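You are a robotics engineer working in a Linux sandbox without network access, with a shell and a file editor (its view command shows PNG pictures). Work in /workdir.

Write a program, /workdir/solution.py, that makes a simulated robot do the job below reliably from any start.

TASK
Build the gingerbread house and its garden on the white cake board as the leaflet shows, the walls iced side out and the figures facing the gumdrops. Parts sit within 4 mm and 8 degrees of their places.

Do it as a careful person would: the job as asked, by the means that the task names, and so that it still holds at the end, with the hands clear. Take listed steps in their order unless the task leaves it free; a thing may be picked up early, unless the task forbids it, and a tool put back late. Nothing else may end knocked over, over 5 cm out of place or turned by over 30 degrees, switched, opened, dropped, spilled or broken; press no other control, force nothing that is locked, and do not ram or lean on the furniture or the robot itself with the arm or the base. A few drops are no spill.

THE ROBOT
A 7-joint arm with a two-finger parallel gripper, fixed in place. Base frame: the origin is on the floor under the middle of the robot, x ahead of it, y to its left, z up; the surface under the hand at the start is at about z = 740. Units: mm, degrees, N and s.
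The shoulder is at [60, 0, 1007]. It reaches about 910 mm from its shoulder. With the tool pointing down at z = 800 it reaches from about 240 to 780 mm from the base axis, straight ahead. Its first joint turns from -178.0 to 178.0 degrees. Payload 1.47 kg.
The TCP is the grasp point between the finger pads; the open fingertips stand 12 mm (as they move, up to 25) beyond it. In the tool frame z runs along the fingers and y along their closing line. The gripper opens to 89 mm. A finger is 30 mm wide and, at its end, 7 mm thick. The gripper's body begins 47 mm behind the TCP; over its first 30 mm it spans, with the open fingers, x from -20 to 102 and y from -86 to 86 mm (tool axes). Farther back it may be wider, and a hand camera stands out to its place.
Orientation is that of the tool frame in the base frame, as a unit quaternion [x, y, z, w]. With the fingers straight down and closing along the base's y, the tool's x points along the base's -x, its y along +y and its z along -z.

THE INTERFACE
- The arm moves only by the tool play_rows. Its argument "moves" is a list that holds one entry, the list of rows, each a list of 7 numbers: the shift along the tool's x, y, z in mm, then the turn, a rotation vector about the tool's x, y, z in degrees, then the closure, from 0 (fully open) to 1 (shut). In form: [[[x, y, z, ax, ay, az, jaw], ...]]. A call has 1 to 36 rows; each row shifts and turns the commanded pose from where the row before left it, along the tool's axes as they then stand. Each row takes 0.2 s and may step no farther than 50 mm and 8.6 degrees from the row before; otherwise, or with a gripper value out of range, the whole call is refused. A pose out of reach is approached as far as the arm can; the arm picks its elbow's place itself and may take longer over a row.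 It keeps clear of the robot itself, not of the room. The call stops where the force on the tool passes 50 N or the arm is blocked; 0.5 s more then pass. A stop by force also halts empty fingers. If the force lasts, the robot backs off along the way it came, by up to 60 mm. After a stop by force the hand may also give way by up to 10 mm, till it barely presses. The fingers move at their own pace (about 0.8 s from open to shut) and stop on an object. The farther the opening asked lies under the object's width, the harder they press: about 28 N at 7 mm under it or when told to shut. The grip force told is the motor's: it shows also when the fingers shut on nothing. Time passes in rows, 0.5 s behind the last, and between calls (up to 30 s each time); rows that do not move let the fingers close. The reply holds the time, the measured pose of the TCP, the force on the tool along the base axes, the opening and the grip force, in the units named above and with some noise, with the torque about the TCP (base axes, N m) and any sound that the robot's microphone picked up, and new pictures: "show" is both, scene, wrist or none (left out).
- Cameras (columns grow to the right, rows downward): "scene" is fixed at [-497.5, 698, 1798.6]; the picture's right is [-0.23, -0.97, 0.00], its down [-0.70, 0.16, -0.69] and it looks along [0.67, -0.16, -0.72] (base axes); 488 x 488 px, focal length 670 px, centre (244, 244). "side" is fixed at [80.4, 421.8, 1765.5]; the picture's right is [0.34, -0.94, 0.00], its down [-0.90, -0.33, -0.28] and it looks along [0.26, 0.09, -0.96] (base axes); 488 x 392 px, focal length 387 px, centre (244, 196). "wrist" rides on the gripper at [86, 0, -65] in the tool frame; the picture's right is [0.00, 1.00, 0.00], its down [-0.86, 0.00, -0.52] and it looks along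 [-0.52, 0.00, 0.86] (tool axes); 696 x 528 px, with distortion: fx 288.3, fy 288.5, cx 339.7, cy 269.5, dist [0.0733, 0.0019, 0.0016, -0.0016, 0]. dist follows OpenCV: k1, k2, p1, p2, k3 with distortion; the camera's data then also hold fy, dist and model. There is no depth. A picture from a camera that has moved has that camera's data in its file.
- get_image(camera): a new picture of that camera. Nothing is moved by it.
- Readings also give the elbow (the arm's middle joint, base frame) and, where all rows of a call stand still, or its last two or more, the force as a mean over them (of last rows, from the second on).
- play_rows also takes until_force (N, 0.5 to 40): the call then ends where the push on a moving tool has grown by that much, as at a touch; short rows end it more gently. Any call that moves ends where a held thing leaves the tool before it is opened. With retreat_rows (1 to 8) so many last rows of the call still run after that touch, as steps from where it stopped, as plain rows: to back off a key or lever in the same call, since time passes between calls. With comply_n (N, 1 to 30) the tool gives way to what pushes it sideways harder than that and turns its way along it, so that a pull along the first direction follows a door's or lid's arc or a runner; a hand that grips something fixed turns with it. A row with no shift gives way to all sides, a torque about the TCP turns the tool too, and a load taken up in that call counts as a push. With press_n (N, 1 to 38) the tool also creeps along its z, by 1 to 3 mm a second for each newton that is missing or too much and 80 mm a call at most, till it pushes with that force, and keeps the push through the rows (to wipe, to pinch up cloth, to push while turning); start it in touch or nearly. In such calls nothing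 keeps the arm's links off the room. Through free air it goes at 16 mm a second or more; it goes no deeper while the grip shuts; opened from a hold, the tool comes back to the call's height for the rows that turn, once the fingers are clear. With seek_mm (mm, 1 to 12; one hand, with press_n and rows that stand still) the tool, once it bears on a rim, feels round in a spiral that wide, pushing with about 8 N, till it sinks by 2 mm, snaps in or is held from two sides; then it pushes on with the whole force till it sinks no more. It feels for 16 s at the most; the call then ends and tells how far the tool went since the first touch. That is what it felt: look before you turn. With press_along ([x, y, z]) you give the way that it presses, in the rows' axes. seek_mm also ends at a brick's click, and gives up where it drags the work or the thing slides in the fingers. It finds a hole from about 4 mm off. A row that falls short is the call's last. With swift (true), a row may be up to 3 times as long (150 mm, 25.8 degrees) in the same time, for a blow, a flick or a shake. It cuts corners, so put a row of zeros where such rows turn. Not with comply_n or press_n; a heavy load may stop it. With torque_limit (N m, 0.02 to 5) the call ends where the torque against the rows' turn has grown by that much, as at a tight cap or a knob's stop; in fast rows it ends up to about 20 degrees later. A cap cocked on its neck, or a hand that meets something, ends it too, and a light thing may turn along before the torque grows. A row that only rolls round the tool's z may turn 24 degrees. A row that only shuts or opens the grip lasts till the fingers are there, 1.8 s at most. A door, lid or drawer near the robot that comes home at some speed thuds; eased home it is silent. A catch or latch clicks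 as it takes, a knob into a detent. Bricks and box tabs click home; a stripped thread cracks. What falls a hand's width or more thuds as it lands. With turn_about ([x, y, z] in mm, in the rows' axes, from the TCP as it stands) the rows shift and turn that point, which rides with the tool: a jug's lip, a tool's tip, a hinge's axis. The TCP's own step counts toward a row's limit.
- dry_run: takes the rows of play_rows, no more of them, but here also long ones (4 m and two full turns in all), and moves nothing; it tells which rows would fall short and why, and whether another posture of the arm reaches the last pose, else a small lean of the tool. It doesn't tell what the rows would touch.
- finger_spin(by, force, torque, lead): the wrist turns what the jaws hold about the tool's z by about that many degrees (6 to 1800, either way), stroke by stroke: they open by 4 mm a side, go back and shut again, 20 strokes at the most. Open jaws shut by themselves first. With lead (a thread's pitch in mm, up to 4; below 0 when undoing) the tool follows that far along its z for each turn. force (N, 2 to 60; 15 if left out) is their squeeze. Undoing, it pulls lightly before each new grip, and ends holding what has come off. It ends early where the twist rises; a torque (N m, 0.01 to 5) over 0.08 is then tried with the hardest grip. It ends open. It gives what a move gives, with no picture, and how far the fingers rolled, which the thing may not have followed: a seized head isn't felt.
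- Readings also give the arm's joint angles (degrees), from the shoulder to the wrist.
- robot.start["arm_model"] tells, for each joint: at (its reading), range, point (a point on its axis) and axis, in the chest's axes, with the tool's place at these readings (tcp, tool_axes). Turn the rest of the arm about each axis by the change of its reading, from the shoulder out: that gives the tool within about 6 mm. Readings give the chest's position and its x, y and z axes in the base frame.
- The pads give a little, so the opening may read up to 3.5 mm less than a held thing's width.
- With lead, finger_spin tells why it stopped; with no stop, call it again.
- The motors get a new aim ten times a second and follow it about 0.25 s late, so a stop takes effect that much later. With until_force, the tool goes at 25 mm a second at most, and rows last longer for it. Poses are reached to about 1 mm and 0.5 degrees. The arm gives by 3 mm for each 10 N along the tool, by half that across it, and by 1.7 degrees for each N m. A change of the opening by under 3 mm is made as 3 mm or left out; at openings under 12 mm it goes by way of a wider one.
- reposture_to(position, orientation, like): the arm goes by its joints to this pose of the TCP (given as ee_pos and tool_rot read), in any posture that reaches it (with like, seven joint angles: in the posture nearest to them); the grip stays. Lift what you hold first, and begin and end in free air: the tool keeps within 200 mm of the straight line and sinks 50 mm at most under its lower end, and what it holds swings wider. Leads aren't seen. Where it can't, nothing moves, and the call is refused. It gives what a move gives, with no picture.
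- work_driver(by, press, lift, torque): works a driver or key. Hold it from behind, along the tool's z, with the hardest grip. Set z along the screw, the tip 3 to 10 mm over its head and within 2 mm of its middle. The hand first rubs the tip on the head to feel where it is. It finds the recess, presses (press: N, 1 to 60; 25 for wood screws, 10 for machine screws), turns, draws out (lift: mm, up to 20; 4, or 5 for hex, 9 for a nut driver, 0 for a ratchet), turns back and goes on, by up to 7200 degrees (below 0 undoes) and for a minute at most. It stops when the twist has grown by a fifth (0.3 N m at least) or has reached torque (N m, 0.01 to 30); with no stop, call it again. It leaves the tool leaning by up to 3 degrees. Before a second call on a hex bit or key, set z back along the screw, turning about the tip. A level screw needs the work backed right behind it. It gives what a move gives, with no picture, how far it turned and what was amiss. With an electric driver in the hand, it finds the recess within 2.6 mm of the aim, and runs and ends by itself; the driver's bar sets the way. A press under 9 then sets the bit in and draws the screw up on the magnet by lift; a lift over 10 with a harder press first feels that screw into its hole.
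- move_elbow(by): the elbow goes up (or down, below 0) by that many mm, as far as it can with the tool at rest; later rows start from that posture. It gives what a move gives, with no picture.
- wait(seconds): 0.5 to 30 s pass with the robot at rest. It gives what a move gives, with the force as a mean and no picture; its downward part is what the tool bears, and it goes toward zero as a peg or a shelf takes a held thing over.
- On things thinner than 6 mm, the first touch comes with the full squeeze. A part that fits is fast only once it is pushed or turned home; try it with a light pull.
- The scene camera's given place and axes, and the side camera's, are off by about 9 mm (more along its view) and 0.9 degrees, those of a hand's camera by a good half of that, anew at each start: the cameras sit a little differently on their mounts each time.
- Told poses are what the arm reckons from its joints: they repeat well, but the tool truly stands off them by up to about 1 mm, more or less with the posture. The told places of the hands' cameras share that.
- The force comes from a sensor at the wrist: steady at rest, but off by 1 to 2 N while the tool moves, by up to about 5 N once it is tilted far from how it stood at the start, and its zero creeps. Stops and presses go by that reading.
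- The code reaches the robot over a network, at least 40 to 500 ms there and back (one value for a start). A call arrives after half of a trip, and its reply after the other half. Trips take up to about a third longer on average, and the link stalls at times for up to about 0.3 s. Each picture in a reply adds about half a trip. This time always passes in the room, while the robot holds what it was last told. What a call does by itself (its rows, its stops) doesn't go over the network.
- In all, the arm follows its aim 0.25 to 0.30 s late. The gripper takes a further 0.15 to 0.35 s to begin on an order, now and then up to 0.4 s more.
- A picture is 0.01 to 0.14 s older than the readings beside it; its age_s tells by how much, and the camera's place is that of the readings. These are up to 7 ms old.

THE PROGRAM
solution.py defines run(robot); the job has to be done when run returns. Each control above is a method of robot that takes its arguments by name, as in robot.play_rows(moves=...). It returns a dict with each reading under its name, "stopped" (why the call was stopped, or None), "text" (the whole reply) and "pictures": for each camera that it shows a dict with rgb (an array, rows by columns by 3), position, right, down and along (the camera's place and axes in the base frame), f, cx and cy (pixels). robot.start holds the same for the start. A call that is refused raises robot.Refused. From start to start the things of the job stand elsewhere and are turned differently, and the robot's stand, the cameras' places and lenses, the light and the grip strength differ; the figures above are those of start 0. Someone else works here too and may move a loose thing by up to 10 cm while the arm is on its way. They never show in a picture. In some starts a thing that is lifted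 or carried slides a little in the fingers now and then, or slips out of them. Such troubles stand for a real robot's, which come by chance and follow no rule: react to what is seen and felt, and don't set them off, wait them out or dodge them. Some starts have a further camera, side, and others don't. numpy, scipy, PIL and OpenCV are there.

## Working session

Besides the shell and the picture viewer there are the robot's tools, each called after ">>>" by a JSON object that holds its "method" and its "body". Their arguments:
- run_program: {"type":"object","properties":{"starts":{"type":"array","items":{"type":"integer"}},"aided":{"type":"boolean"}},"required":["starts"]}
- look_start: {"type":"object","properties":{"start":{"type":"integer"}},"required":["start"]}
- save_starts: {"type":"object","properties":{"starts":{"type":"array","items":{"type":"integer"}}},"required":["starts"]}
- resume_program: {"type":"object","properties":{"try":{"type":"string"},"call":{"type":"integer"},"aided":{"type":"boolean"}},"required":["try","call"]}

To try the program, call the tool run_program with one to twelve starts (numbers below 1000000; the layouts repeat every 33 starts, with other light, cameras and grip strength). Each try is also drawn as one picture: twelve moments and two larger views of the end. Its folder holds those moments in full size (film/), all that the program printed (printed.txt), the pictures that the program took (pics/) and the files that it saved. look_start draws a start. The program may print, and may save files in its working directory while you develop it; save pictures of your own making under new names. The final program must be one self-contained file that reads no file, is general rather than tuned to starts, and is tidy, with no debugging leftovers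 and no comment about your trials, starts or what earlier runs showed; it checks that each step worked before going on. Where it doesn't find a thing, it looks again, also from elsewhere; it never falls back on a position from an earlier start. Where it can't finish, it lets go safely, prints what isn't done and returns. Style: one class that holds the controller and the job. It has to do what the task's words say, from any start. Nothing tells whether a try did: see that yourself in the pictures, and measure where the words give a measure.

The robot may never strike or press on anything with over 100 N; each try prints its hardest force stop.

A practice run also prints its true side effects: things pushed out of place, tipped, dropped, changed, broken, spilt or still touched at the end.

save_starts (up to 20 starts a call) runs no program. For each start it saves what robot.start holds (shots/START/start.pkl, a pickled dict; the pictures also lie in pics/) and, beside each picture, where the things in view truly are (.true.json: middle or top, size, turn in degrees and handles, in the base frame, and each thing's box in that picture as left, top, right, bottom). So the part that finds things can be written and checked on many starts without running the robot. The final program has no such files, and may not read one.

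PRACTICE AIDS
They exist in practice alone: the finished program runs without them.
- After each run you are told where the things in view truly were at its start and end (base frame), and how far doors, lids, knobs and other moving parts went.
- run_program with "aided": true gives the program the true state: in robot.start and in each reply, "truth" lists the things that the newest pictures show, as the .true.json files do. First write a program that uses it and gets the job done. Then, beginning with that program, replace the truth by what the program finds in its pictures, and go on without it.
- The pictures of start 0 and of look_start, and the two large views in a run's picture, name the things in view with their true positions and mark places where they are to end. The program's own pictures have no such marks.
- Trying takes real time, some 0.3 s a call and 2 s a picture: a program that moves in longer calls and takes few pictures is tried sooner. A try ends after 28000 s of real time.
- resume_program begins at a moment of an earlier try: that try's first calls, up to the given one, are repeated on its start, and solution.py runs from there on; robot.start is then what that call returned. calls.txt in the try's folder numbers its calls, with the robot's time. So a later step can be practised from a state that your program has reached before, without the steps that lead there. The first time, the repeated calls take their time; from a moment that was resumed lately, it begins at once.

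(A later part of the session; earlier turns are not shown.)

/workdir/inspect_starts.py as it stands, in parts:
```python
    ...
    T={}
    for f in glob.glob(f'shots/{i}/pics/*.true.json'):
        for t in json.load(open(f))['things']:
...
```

View /workdir/v/scenes1.png

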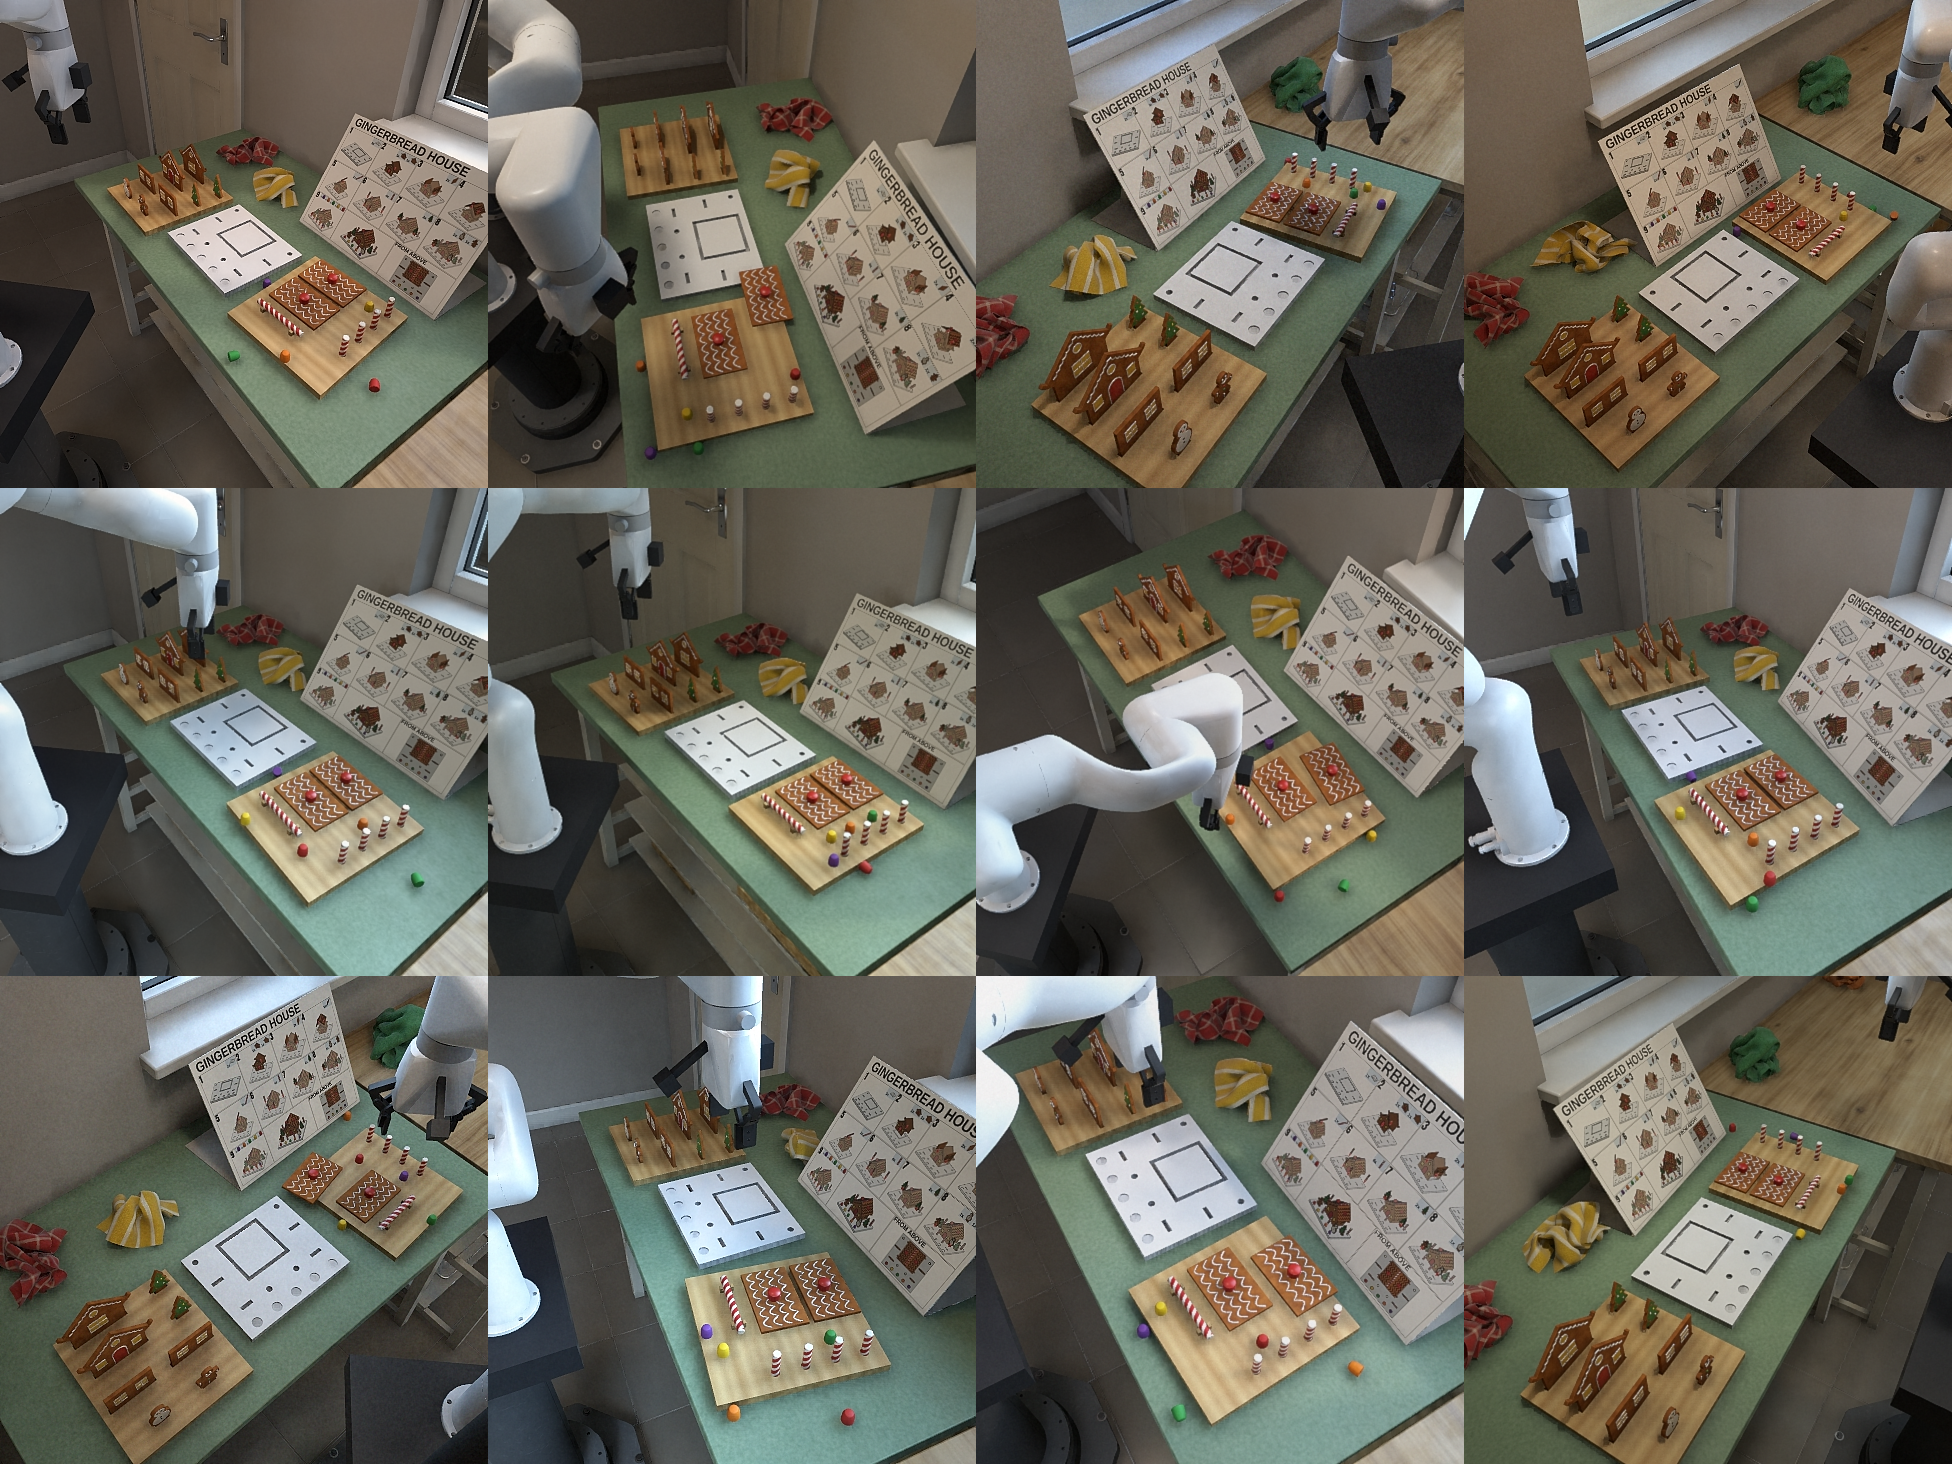

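>>> {"method": "look_start", "body": {"start": 6}}

```text
time: 0.0
ee_pos: [418.7, -196.7, 1052.0]
tool_rot: [0.0, 1.0, 0.0, 0.0]
wrist_force: [0.0, 0.0, 0.0]
moment: [0.0, 0.0, 0.0]
finger_gap: 88.8
grip_force: 0.1
joint angles: [-42.4, -14.0, 12.0, 117.2, 3.0, 76.5, 148.6]
elbow: [51.9, 21.8, 1304.1]
chest position: [0.0, -0.2, 1007.0]
chest axes: [[1.0, 0.0004, 0.0], [-0.0004, 1.0, 0.0], [0.0, 0.0, 1.0]]
pictures: runs/003_start6/pics/000_scene.png, runs/003_start6/pics/000_wrist.png, runs/003_start6/pics/000_side.png
```

```bash
cd /workdir; python3 -c "
import cv2,numpy as np
a=[cv2.imread(f'runs/003_start6/pics/000_{c}.png') for c in ('scene','wrist','side')]
H=528
a=[cv2.copyMakeBorder(x,0,H-x.shape[0],0,0,0) for x in a]
cv2.imwrite('v/a.png',np.hstack(a))
"; ls runs runs/*
```

```text
runs:
003_start6

runs/003_start6:
pics
```

View /workdir/v/a.png

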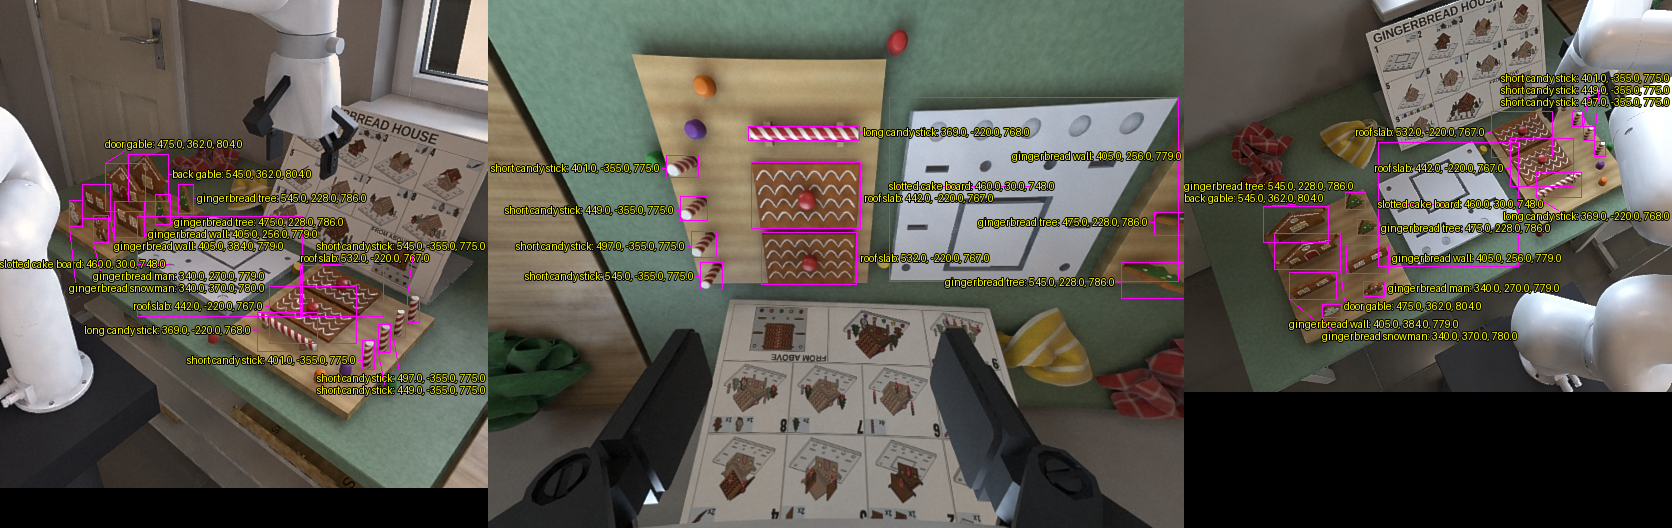

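```bash
cd /workdir; cat > dev.py <<'E'
import pickle,json,glob,numpy as np,cv2
from scipy.spatial.transform import Rotation as Rot
np.set_printoptions(suppress=True,precision=2,linewidth=200)
class Cam:
    def __init__(s,p):
        s.p=np.array(p['position'],float); R=np.array([p['right'],p['down'],p['along']],float)
        u,_,vt=np.linalg.svd(R); s.R=u@vt
        s.K=np.array([[p['f'],0,p['cx']],[0,p.get('fy',p['f']),p['cy']],[0,0,1.]]); s.d=np.array(p.get('dist',[0]*5),float)
        s.rgb=p.get('rgb')
    def proj(s,X):
        X=np.asarray(X,float); sh=X.shape[:-1]
        c=(X.reshape(-1,3)-s.p)@s.R.T
        z=np.maximum(c[:,2],1e-3);x=c[:,0]/z;y=c[:,1]/z;r=x*x+y*y
        k1,k2,p1,p2,k3=s.d; g=1+r*(k1+r*(k2+r*k3))
        u=x*g+2*p1*x*y+p2*(r+2*x*x); v=y*g+p1*(r+2*y*y)+2*p2*x*y
        return np.stack([u*s.K[0,0]+s.K[0,2],v*s.K[1,1]+s.K[1,2]],-1).reshape(sh+(2,))
    def ray(s,uv):
        n=cv2.undistortPoints(np.asarray(uv,float).reshape(-1,1,2),s.K,s.d).reshape(-1,2)
        d=np.c_[n,np.ones(len(n))]@s.R
        return d/np.linalg.norm(d,axis=1,keepdims=True)
    def at(s,uv,z):
        d=s.ray(uv); return s.p+d*((z-s.p[2])/d[:,2])[:,None]
    def warp(s,o,ex,ey,w,h,res,interp=cv2.INTER_CUBIC):
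        a,b=np.meshgrid(np.arange(int(w/res))*res,np.arange(int(h/res))*res)
        uv=s.proj(np.array(o)+a[...,None]*np.array(ex)+b[...,None]*np.array(ey)).astype(np.float32)
        return cv2.remap(s.rgb,uv[...,0],uv[...,1],interp)
def load(png):
    p=json.load(open(png.replace('.png','.json'))); p['rgb']=cv2.imread(png)[...,::-1].copy(); return Cam(p)
def save(n,rgb): cv2.imwrite(n,np.ascontiguousarray(rgb[...,::-1]))
def tri(cams,uvs):
    A=np.zeros((3,3));b=np.zeros(3)
    for c,uv in zip(cams,uvs):
        d=c.ray([uv])[0];M=np.eye(3)-np.outer(d,d);A+=M;b+=M@c.p
    return np.linalg.solve(A,b)
def truth(i):
    T={}
    for f in glob.glob(f'shots/{i}/pics/*.true.json'):
        for t in json.load(open(f))['things']: T[(t['name'],tuple(t['centre']))]=t
    return list(T.values())
E
python3 -c "
from dev import *
w=load('shots/6/pics/000_wrist.png'); s=load('shots/6/pics/000_scene.png'); d=load('shots/6/pics/000_side.png')
print(w.at([[243,300],[502,310]],740))
print(s.at([[259,243]],740))
print(tri([s,d],[[315,105],[1366-1184,32]]))
"

```

```text
[[ 617.2  -352.97  740.  ]
 [ 636.41   67.16  740.  ]]
[[583.03  26.5  740.  ]]
[788.31  54.8  993.67]
```

```bash
cd /workdir; cat > base.py <<'E'
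import numpy as np, cv2, pickle
from scipy.spatial.transform import Rotation as Rot
np.set_printoptions(suppress=True,precision=2,linewidth=200)
DOWN=np.diag([-1.,1,-1])
def rz(a): return Rot.from_euler('z',a,degrees=True).as_matrix()
def ry(a): return Rot.from_euler('y',a,degrees=True).as_matrix()
def rx(a): return Rot.from_euler('x',a,degrees=True).as_matrix()
class B:
    def __init__(s,robot):
        s.r=robot; s.jaw=0.; s.take(robot.start)
    def take(s,rep):
        s.rep=rep; s.p=np.array(rep['ee_pos'],float); s.R=Rot.from_quat(rep['tool_rot']).as_matrix(); return rep
    def rows(s,way,step=45,turn=8):
        p,R=s.p,s.R; out=[]
        for q,Q in way:
            q=np.array(q,float)
            rv=Rot.from_matrix(R.T@Q).as_rotvec()
            n=int(max(1,np.ceil(np.linalg.norm(q-p)/step),np.ceil(np.degrees(np.linalg.norm(rv))/turn)))
            d=(q-p)/n
            for i in range(n):
                out.append([*map(float,R.T@d),*map(float,np.degrees(rv/n)),s.jaw]); R=R@Rot.from_rotvec(rv/n).as_matrix()
            p=q
        return out
    def go(s,p,R=None,jaw=None,show=None,step=45,turn=8,**kw):
        if jaw is not None: s.jaw=jaw
        R=s.R if R is None else R
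        rows=s.rows([(p,R)],step,turn)
        while rows:
            a=dict(kw)
            if show and len(rows)<=36: a['show']=show
            s.take(s.r.play_rows(moves=[rows[:36]],**a)); rows=rows[36:]
            if s.rep['stopped']: break
        print('go',np.array(p),'err',s.p-p,np.degrees(Rot.from_matrix(s.R@R.T).as_rotvec()),'F',s.rep['wrist_force'],'gap',s.rep['finger_gap'],s.rep['grip_force'],'q',s.rep['joint angles'],'t',s.rep['time'],s.rep['stopped'])
        return s.rep
    def look(s,campos,R,show='wrist'):
        p=np.array(campos)-R@np.array([86,0,-65.])
        s.go(p,R); s.go(p,R); s.take(s.r.wait(seconds=0.5)); return s.r.get_image(camera='wrist')
E
cat base.py > solution.py; cat >> solution.py <<'E'
def run(robot):
    b=B(robot)
    R=ry(-27)@DOWN
    n=np.array([-0.85,0,0.53]); up=np.array([0.53,0,0.85])
    c=np.array([700,-140,865.])
    r=b.look(c+n*300,R); print({k:v for k,v in r.items() if k!='pictures'})
    for v in (60,-50):
        for y in ((-130,0,130) if v>0 else (130,0,-130)):
            b.look(c+n*175+up*v+[0,y,0],R)
    b.go([400,0,1050],DOWN)
    R=ry(31)@DOWN
    b.look([460,30,1000],R)
    b.look([460,30,930],R)
    b.go([400,30,1050],DOWN)
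    b.look([460,-270,1000],R)
    b.go([400,30,1050],DOWN)
    b.look([450,320,1080],R)
    b.look([250,320,1000],DOWN)
    print(b.rep['text'])
E
```

```text
(no output)
```

>>> {"method": "run_program", "body": {"starts": [6]}}

```text
start 6: the program ran to its end; ended at 54 s after 51 calls; force stops 0; side effects: none; picture: runs/004_start6/film.png
truly, at the start (base frame, mm): slotted cake board middle [460.0, 30.0, 748.0], turned -90.0 degrees; back gable middle [545.0, 362.0, 804.0], turned -90.0 degrees; door gable middle [475.0, 362.0, 804.0], turned -90.0 degrees; gingerbread wall middle [405.0, 384.0, 779.0], turned -90.0 degrees; gingerbread wall middle [405.0, 256.0, 779.0], turned -90.0 degrees; gingerbread tree middle [545.0, 228.0, 786.0], turned -90.0 degrees; gingerbread tree middle [475.0, 228.0, 786.0], turned -90.0 degrees; gingerbread man middle [340.0, 270.0, 779.0], turned -90.0 degrees; gingerbread snowman middle [340.0, 370.0, 780.0], turned -90.0 degrees; roof slab middle [532.0, -220.0, 767.0], turned -90.0 degrees; roof slab middle [442.0, -220.0, 767.0], turned -90.0 degrees; long candy stick middle [369.0, -220.0, 768.0], turned 0.0 degrees; short candy stick middle [545.0, -355.0, 775.0], turned 90.0 degrees; short candy stick middle [497.0, -355.0, 775.0], turned 90.0 degrees; short candy stick middle [449.0, -355.0, 775.0], turned 90.0 degrees; short candy stick middle [401.0, -355.0, 775.0], turned 90.0 degrees
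truly, at the end (base frame, mm): slotted cake board middle [460.0, 30.0, 748.0], turned -90.0 degrees; back gable middle [545.0, 362.0, 804.0], turned -90.0 degrees; door gable middle [475.0, 362.0, 804.0], turned -90.0 degrees; gingerbread wall middle [405.0, 384.0, 779.0], turned -90.0 degrees; gingerbread wall middle [405.0, 256.0, 779.0], turned -90.0 degrees; gingerbread tree middle [545.0, 228.0, 786.0], turned -90.0 degrees; gingerbread tree middle [475.0, 228.0, 786.0], turned -90.0 degrees; gingerbread man middle [340.0, 270.0, 779.0], turned -90.0 degrees; gingerbread snowman middle [340.0, 370.0, 780.0], turned -90.0 degrees; roof slab middle [532.0, -220.0, 767.0], turned -90.0 degrees; roof slab middle [442.0, -220.0, 767.0], turned -90.0 degrees; long candy stick middle [369.0, -220.0, 768.0], turned 0.0 degrees; short candy stick middle [545.0, -355.0, 775.0], turned 90.0 degrees; short candy stick middle [497.0, -355.0, 775.0], turned 90.0 degrees; short candy stick middle [449.0, -355.0, 775.0], turned 90.0 degrees; short candy stick middle [401.0, -355.0, 775.0], turned 90.0 degrees
t 26.8 None
go [ 400    0 1050] err [-0.5  0.7 -1.9] [-0.34 -0.34 -0.34] F [-0.2, -0.1, 0.0] gap 88.8 0.1 q [-13.7, -28.2, 11.1, 129.6, 5.0, 77.8, 175.4] t 30.4 None
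go [500.24  30.   899.99] err [-0.24  0.9  -0.29] [-0.16  0.47  0.28] F [-0.3, 0.3, -0.1] gap 88.8 0.1 q [-131.8, -38.6, 121.4, 94.0, 25.1, 97.7, 162.3] t 32.4 None
go [500.24  30.   899.99] err [-0.34 -0.1  -0.09] [ 0.2  -0.04  0.3 ] F [-0.3, 0.0, 0.0] gap 88.8 0.1 q [-131.5, -38.2, 121.0, 94.6, 25.3, 97.1, 162.0] t 33.2 None
go [500.24  30.   829.99] err [ 0.06 -0.3  -0.49] [ 0.19 -0.04 -0.17] F [-0.8, 0.2, -0.2] gap 88.8 0.0 q [-133.3, -44.0, 124.6, 98.4, 29.8, 89.4, 160.3] t 35.6 None
go [500.24  30.   829.99] err [ 0.16 -0.4  -0.09] [ 0.19 -0.15 -0.17] F [-0.6, -0.1, -0.2] gap 88.8 0.1 q [-133.2, -43.9, 124.6, 98.5, 29.8, 89.3, 160.4] t 36.4 None
go [ 400   30 1050] err [0. 2. 0.] [-0.46  0.    0.11] F [0.3, 0.3, 0.5] gap 88.8 0.0 q [-63.3, -47.3, 47.2, 126.5, 32.1, 89.7, 152.7] t 39.5 None
go [ 500.24 -270.    899.99] err [ 0.16 -0.2   0.31] [0.25 0.43 0.05] F [-0.4, 0.1, -0.2] gap 88.8 0.0 q [-169.9, -50.9, 123.0, 75.6, 19.8, 97.6, 134.4] t 41.8 None
go [ 500.24 -270.    899.99] err [0.26 0.2  0.01] [-0.22 -0.04  0.06] F [-0.6, -0.1, -0.1] gap 88.8 0.1 q [-169.1, -50.5, 122.7, 76.5, 19.8, 96.7, 134.7] t 42.6 None
go [ 400   30 1050] err [-1.   0.6 -0.1] [ 0.   -0.11 -0.11] F [-0.1, 0.0, 0.4] gap 88.8 0.1 q [-62.5, -46.6, 46.5, 126.9, 31.8, 89.2, 153.1] t 46.3 None
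go [490.24 320.   979.99] err [ -8.04 -27.3    6.41] [-0.05 -3.23  0.25] F [-0.2, 0.1, 0.0] gap 88.8 0.1 q [-114.2, -78.0, 66.8, 65.7, 85.5, 143.7, 175.2] t 48.5 None
go [490.24 320.   979.99] err [ -8.74 -26.1    5.71] [ 0.14 -3.23  0.08] F [-0.5, -0.3, -0.1] gap 88.8 0.0 q [-114.6, -79.4, 64.8, 66.0, 87.7, 145.0, 175.3] t 49.4 None
go [336. 320. 935.] err [-0.6 -0.7  0.7] [-0.11  0.    0.11] F [-0.3, -0.2, 0.3] gap 88.8 0.1 q [-66.9, -103.4, 54.6, 122.0, 82.6, 126.9, 172.8] t 52.2 None
go [336. 320. 935.] err [ 0.6 -0.2 -0.3] [-0.11  0.11  0.11] F [-0.1, 0.0, 0.2] gap 88.8 0.0 q [-66.0, -101.9, 55.8, 121.8, 81.8, 125.2, 173.1] t 53.0 None
time: 54.1
ee_pos: [336.6, 319.7, 934.8]
tool_rot: [-0.001, 1.0, -0.001, 0.0]
wrist_force: [-0.2, 0.0, 0.4]
mean force: [-0.19, -0.11, 0.36]
moment: [0.01, -0.04, 0.0]
finger_gap: 88.8
grip_force: 0.0
joint angles: [-66.0, -101.9, 55.8, 121.9, 81.8, 125.2, 173.1]
elbow: [-19.1, 285.0, 974.7]
chest position: [0.0, -0.2, 1007.0]
chest axes: [[1.0, 0.0, 0.0], [0.0, 1.0, 0.0], [0.0, 0.0, 1.0]]
```

```bash
cd /workdir; ls runs/004_start6 runs/004_start6/pics; head -c 3500 runs/004_start6/printed.txt; head -20 runs/004_start6/calls.txt
```

```text
runs/004_start6:
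calls.txt
film
film.png
pics
printed.txt
solution.py

runs/004_start6/pics:
000_scene.json
000_scene.png
000_side.json
000_side.png
000_wrist.json
000_wrist.png
004_wrist.json
004_wrist.png
009_wrist.json
009_wrist.png
014_wrist.json
014_wrist.png
019_wrist.json
019_wrist.png
023_wrist.json
023_wrist.png
028_wrist.json
028_wrist.png
033_wrist.json
033_wrist.png
039_wrist.json
039_wrist.png
043_wrist.json
043_wrist.png
049_wrist.json
049_wrist.png
055_wrist.json
055_wrist.png
060_wrist.json
060_wrist.png
go [ 551.14 -140.   1005.13] err [-0.84 -0.5  -0.13] [0.22 0.29 0.05] F [0.3, 0.2, 0.3] gap 88.8 0.0 q [-34.9, -10.0, 16.1, 130.3, 19.5, 35.3, 148.1] t 1.4 None
go [ 551.14 -140.   1005.13] err [0.76 0.1  0.67] [-0.14 -0.29  0.08] F [0.2, 0.1, 0.6] gap 88.8 0.1 q [-34.8, -10.1, 16.2, 130.6, 19.5, 34.5, 148.0] t 2.2 None
{'stopped': None, 'text': 'taken', 'taken': ''}
go [ 689.19 -270.    989.88] err [ 0.41 -0.4   0.02] [-0.06  0.18 -0.25] F [0.7, 0.2, 0.8] gap 88.8 0.1 q [-35.3, 25.2, 11.5, 89.4, 9.7, 41.8, 148.4] t 5.1 None
go [ 689.19 -270.    989.88] err [-0.59  0.4   0.12] [-0.05 -0.07  0.22] F [0.2, 0.2, 0.5] gap 88.8 0.1 q [-35.5, 24.9, 11.7, 89.9, 9.9, 41.6, 147.8] t 5.9 None
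go [ 689.19 -140.    989.88] err [ 0.31 -0.8  -0.08] [ 0.14 -0.07 -0.08] F [0.2, 0.3, 0.6] gap 88.8 0.0 q [-24.0, 16.1, 11.0, 103.1, 5.9, 34.9, 162.0] t 9.1 None
go [ 689.19 -140.    989.88] err [-0.09  1.   -0.18] [ 0.14 -0.07 -0.08] F [0.3, 0.2, 0.6] gap 88.8 0.1 q [-23.9, 16.0, 11.0, 103.3, 5.8, 34.8, 162.2] t 10.7 None
go [689.19 -10.   989.88] err [ 0.01 -2.6  -0.58] [-0.2   0.18 -0.16] F [0.2, 0.3, 0.7] gap 88.8 0.0 q [9.6, 12.9, -11.6, 107.6, 5.3, 33.0, 175.2] t 13.9 None
go [689.19 -10.   989.88] err [-0.49 -0.4   0.72] [-0.2   0.07 -0.16] F [0.1, 0.2, 0.7] gap 88.8 0.0 q [9.9, 12.7, -11.6, 107.7, 5.0, 33.0, 175.6] t 14.7 None
go [630.89 -10.   896.38] err [ 0.31  1.8  -0.18] [ 0.14 -0.18  0.39] F [0.2, 0.1, 0.7] gap 88.8 0.0 q [9.9, 10.8, -10.4, 127.6, 8.7, 14.7, 171.9] t 17.9 None
go [630.89 -10.   896.38] err [ 0.01  0.3  -0.08] [ 0.14 -0.18 -0.08] F [0.2, 0.2, 0.7] gap 88.8 0.0 q [10.1, 10.7, -10.7, 127.7, 8.4, 14.7, 172.6] t 18.7 None
go [ 630.89 -140.    896.38] err [-0.29  1.5  -0.28] [-0.22  0.07 -0.05] F [0.3, 0.2, 0.6] gap 88.8 0.0 q [-5.7, 13.7, -8.3, 122.2, 23.9, 19.4, 145.8] t 21.9 None
go [ 630.89 -140.    896.38] err [ 0.31  0.4  -0.28] [-0.22  0.18 -0.05] F [0.2, 0.2, 0.7] gap 88.8 0.0 q [-5.7, 13.9, -8.3, 122.0, 23.9, 19.5, 145.7] t 22.7 None
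go [ 630.89 -270.    896.38] err [ 1.51  0.1  -0.68] [0.48 0.04 0.47] F [0.5, 0.3, 1.1] gap 88.8 0.1 q [-19.8, 22.3, -8.2, 108.3, 33.0, 29.4, 126.6] t 25.2 None
go [ 630.89 -270.    896.38] err [-1.19 -2.4  -0.48] [ 0.17  0.04 -0.2 ] F [0.2, 0.1, 0.8] gap 88.8 0.1 q [-19.6, 22.0, -8.6, 108.9, 32.9, 28.7, 127.1] t 26.8 None
go [ 400    0 1050] err [-0.5  0.7 -1.9] [-0.34 -0.34 -0.34] F [-0.2, -0.1, 0.0] gap 88.8 0.1 q [-13.7, -28.2, 11.1, 129.6, 5.0, 77.8, 175.4] t 30.4 None
go [500.24  30.   899.99] err [-0.24  0.9  -0.29] [-0.16  0.47  0.28] F [-0.3, 0.3, -0.1] gap 88.8 0.1 q [-131.8, -38.6, 121.4, 94.0, 25.1, 97.7, 162.3] t 32.4 None
go [500.24  30.   899.99] err [-0.34 -0.1  -0.09] [ 0.2  -0.04  0.3 ] F [-0.3, 0.0, 0.0] gap 88.8 0.1 q [-131.5, -38.2, 121.0, 94.6, 25.3, 97.1, 162.0] t 33.2 None
go [500.24  30.   829.99] err [ 0.06 -0.3  -0.49] [ 0.19 -0.04 -0.17] F [-0.8, 0.2, -0.2] gap 88.8 0.0 q [-133.3, -44.0, 124.6, 98.4, 29.8, 89.4, 160.3] t 35.6 None
go [500.24  30.   829.99] err [ 0.16 -0.4  -0.09] [ 0.19 -0.15 -0.17] F [-0.6, -0.1, -0.2] gap 88.8 0.1 q [-133.2, -43.9, 124.6, 98.5, 29.8, 89.3, 160.4] t 36.4 None
go [ 400   30 1050] err [0. 2. 0.] [-0.46  0.    0.11] F [0.3, 0.3, 0.5] gap 88.8 0.0 q [-63.3, -47.3, 47.2, 126.5, 32.1, 89.7, 152.7] t 39.5 None
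go [ 500.24 -270.    899.99] err [ 0.16 -0.2   0.31] [0.25 0.43 0.05] F [-0.4, 0.1, -0.2] gap 88.8 0.0 q [-169.9, -50.9, 123.0, 75.6, 19.8, 97.6, 134.4] t 41.8 None
go [ 500.24 -270.    899.99] err [0.26 0.2  0.01] [-0.22 -0.04  0.06]1 1.4 s play_rows
2 2.2 s play_rows
3 3.3 s wait
4 3.4 s get_image
5 5.1 s play_rows
6 5.9 s play_rows
7 7.0 s wait
8 7.1 s get_image
9 9.1 s play_rows
10 10.7 s play_rows
11 11.8 s wait
12 11.8 s get_image
13 13.9 s play_rows
14 14.7 s play_rows
15 15.8 s wait
16 15.9 s get_image
17 17.9 s play_rows
18 18.7 s play_rows
19 19.8 s wait
20 19.9 s get_image
```

```bash
cd /workdir; python3 -c "
import cv2,numpy as np
f=lambda n:cv2.rotate(cv2.imread(f'runs/004_start6/pics/{n:03d}_wrist.png'),cv2.ROTATE_180)
cv2.imwrite('v/a.png',cv2.resize(f(4),None,fx=2,fy=2,interpolation=cv2.INTER_CUBIC))
cv2.imwrite('v/b.png',np.vstack([np.hstack([f(19),f(14),f(9)]),np.hstack([f(23),f(28),f(33)])]))
"
```

```text
(no output)
```

View /workdir/v/b.png

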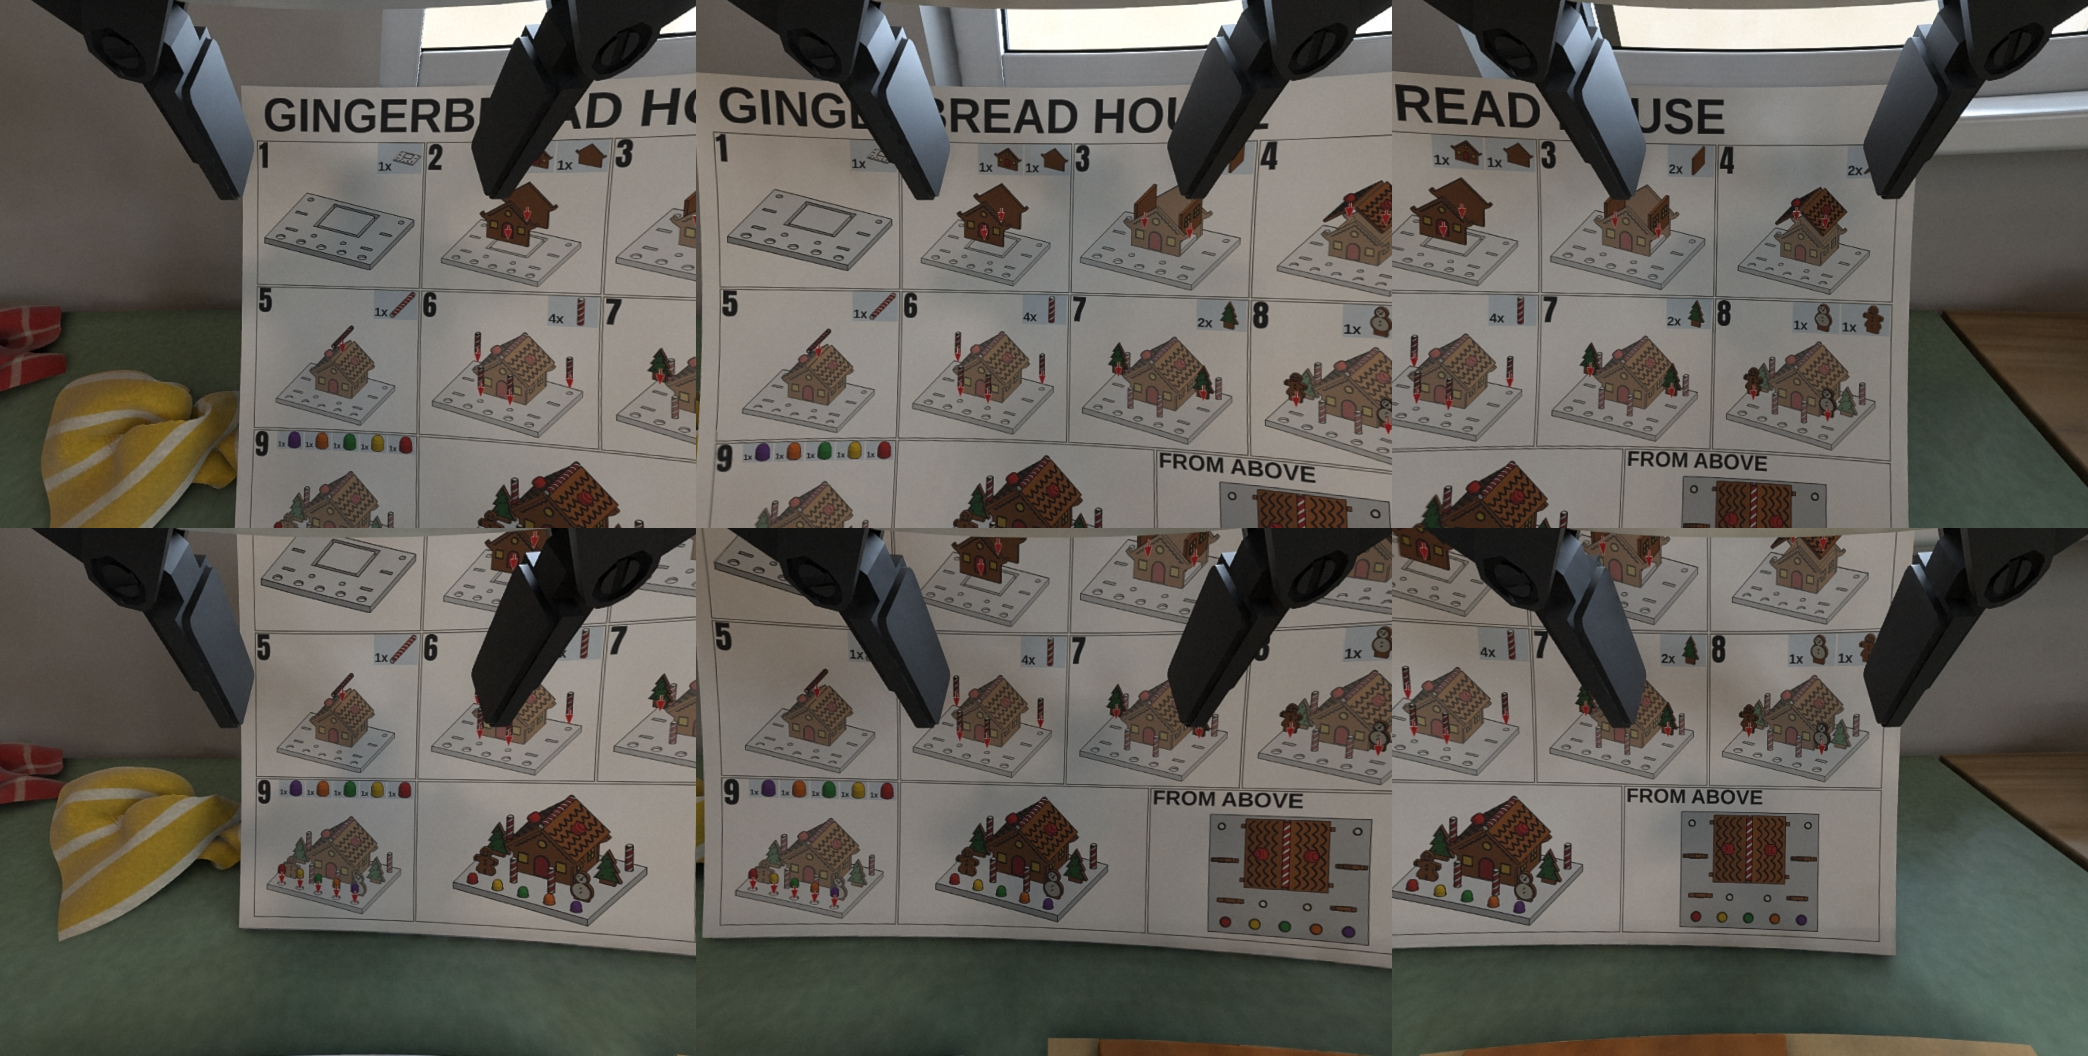

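```bash
cd /workdir; python3 -c "
import cv2,numpy as np
f=lambda n:cv2.rotate(cv2.imread(f'runs/004_start6/pics/{n:03d}_wrist.png'),cv2.ROTATE_180)
z=lambda a,k:cv2.convertScaleAbs(cv2.resize(a,None,fx=k,fy=k,interpolation=cv2.INTER_CUBIC),alpha=1.5)
a=z(f(28)[250:420,20:696],2.9)
b=z(f(14)[140:290,200:560],2.9); c=z(f(9)[140:290,230:546],2.9)
bc=np.hstack([b,c]); w=min(a.shape[1],bc.shape[1])
cv2.imwrite('v/a.png',np.vstack([bc[:,:w],a[:,:w]]))
cv2.imwrite('v/b.png',np.vstack([np.hstack([f(39),f(43),f(49)]),np.hstack([f(55),f(60),f(4)])]))
"
```

```text
(no output)
```

View /workdir/v/a.png

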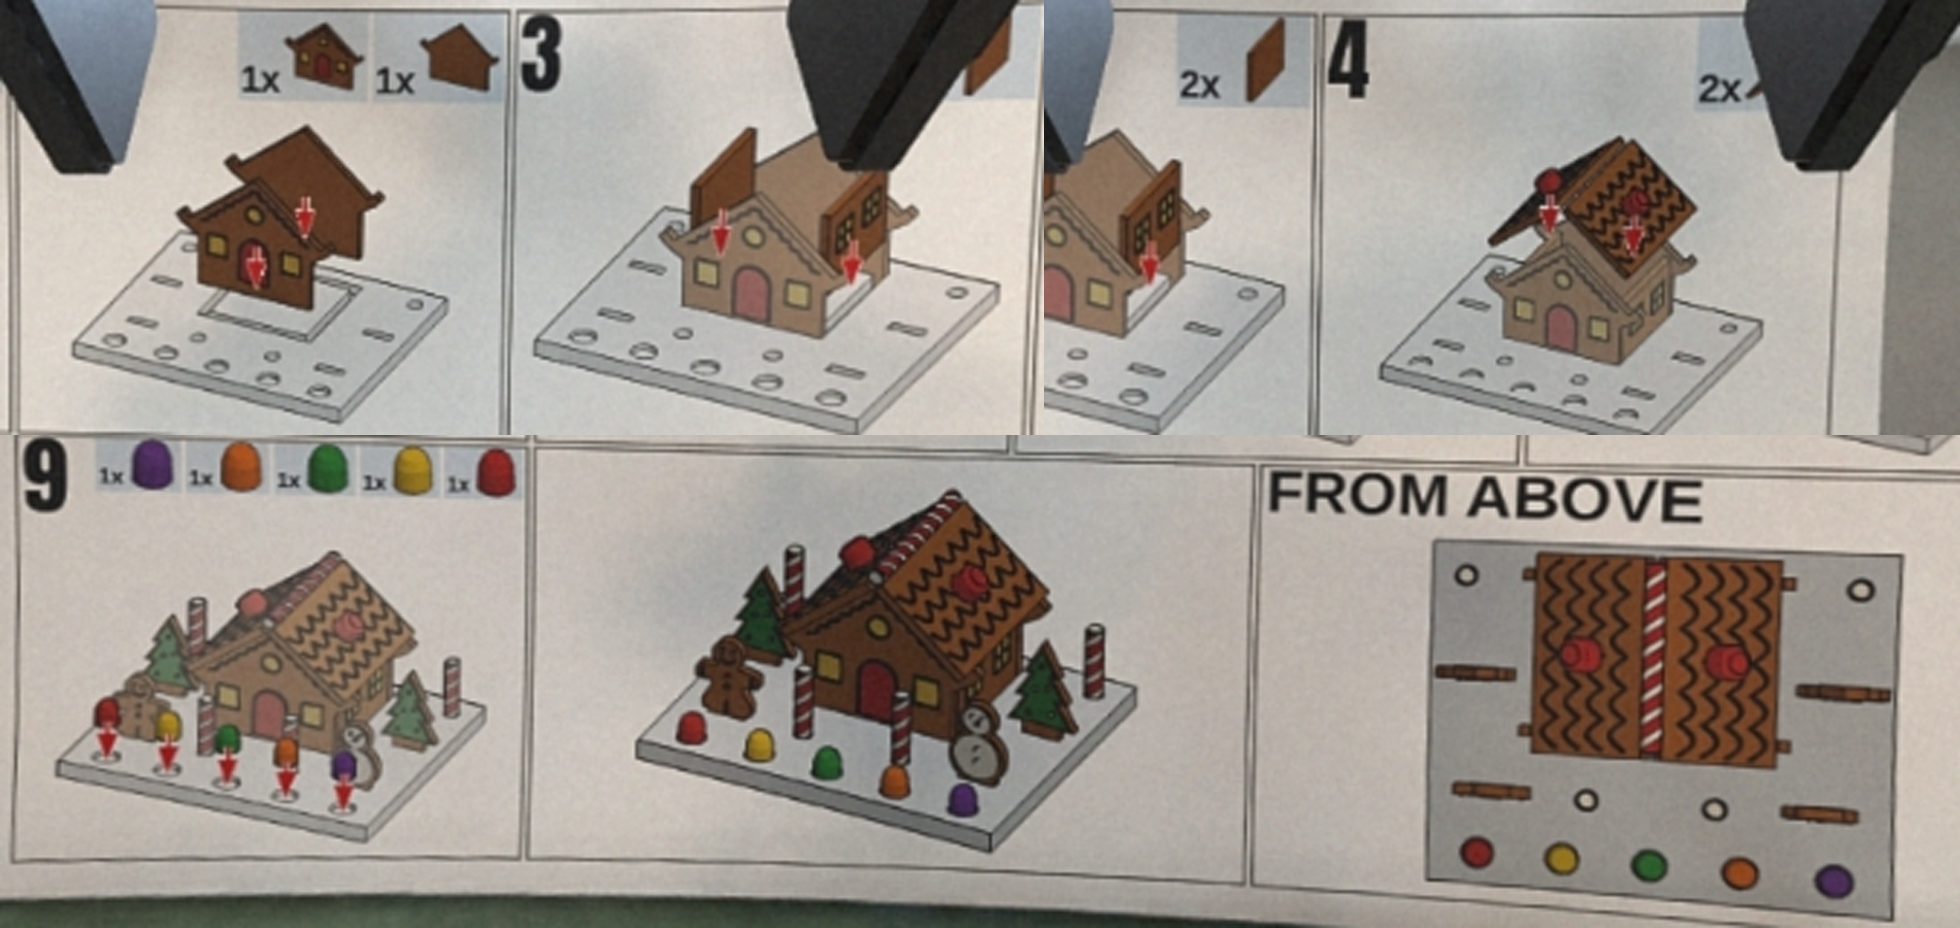

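View /workdir/v/b.png

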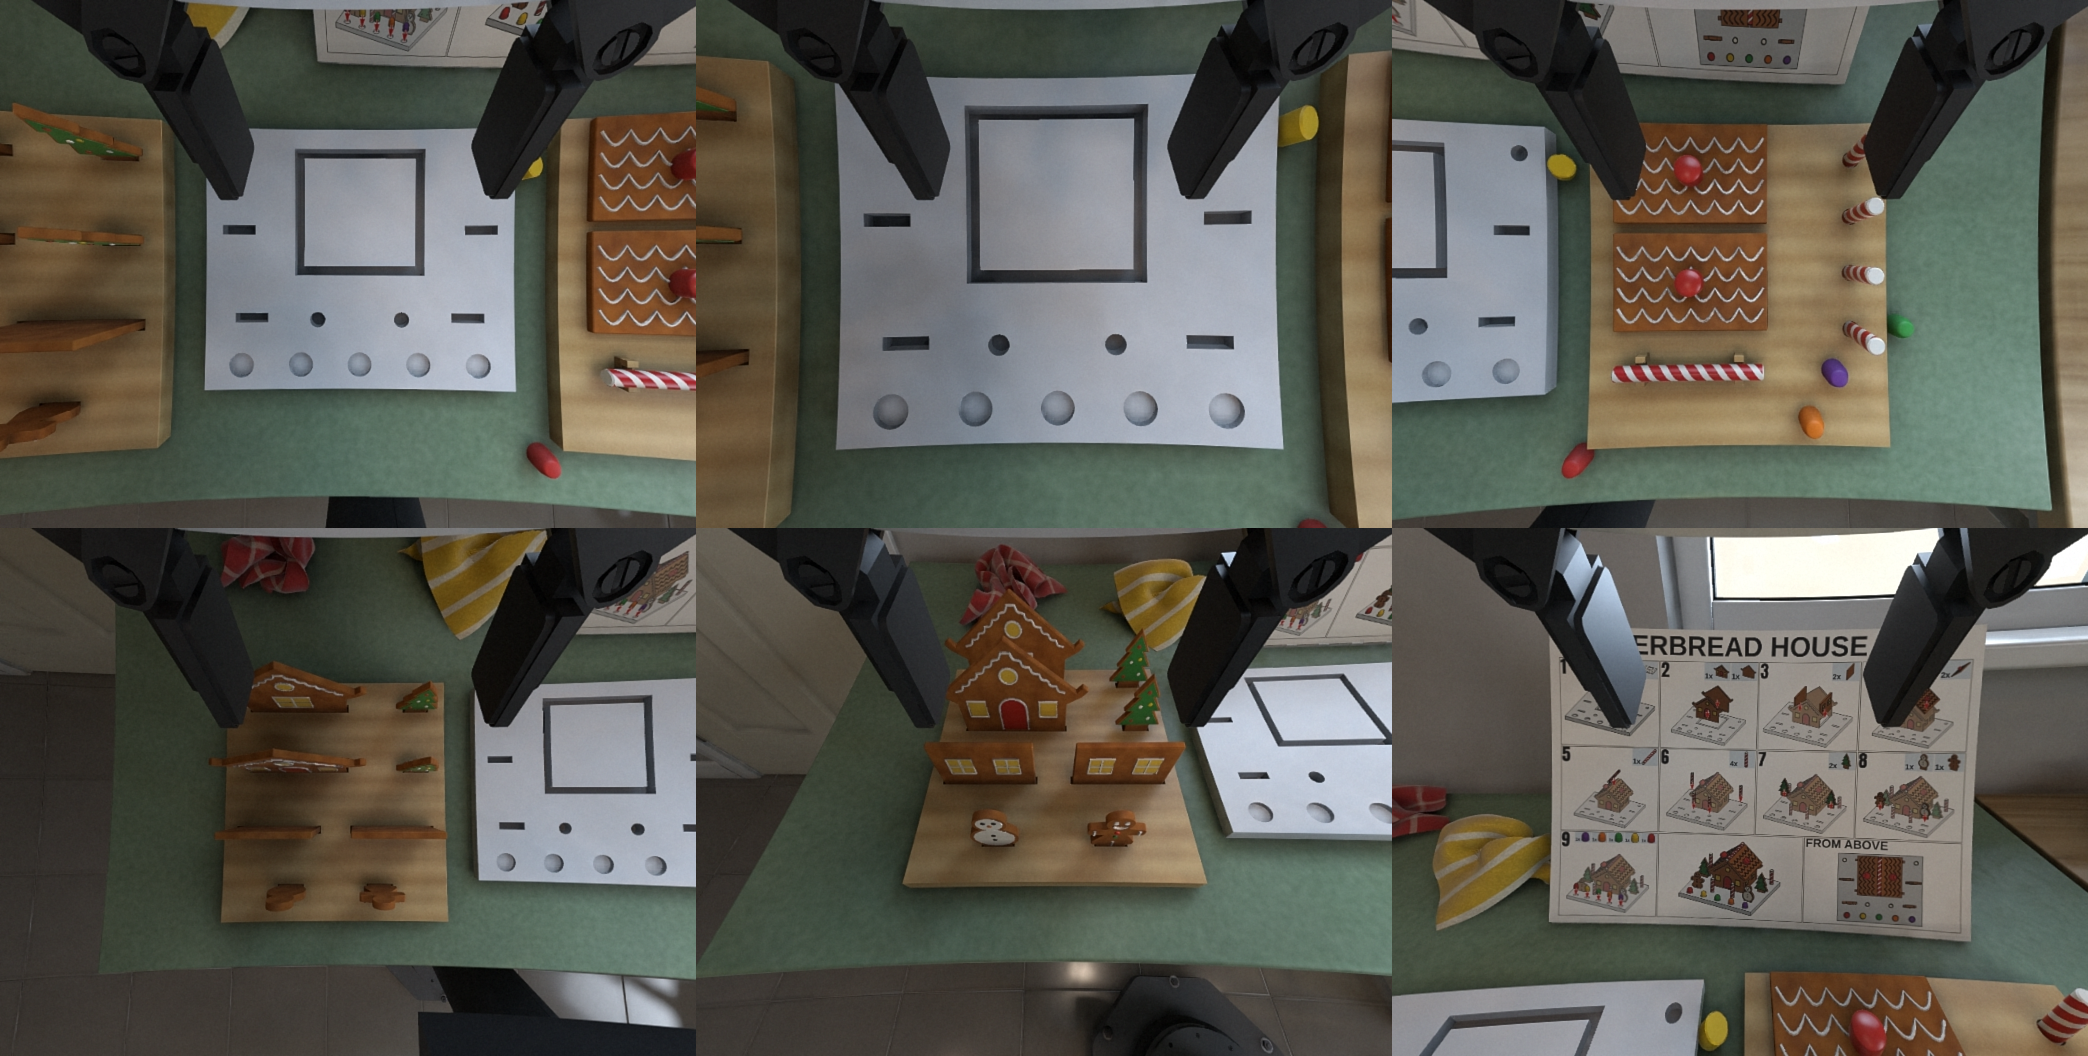

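```bash
cd /workdir; cat > t1.py <<'E'
from dev import *
import sys
ims=[]
for i in range(33):
    b=[t for t in truth(i) if 'board' in t['name']][0]
    a=np.radians(b['yaw']); ex=np.array([np.cos(a),np.sin(a),0]); ey=np.array([-np.sin(a),np.cos(a),0])
    c=load(f'shots/{i}/pics/000_wrist.png')
    o=np.array([*b['centre'][:2],750.])+ex*80+ey*220
    im=c.warp(o,ex,-ey,480,440,1.0)
    cv2.putText(im,str(i),(5,20),0,0.7,(255,255,255),2)
    ims.append(im)
sel=[i for i in range(33) if (ims[i].sum(2)>0).mean()>0.8]
print(sel)
ims=[ims[i] for i in sel]
while len(ims)%4: ims.append(ims[0]*0)
rows=[np.hstack(ims[r:r+4]) for r in range(0,len(ims),4)]
save('v/a.png',np.vstack(rows[:3])); save('v/b.png',np.vstack(rows[3:6]))
E
python3 t1.py
```

```text
[0, 3, 4, 5, 6, 7, 8, 9, 10, 11, 12, 13, 14, 15, 16, 17, 18, 20, 21, 23, 24, 25, 26, 27, 28, 29, 30, 31, 32]
```

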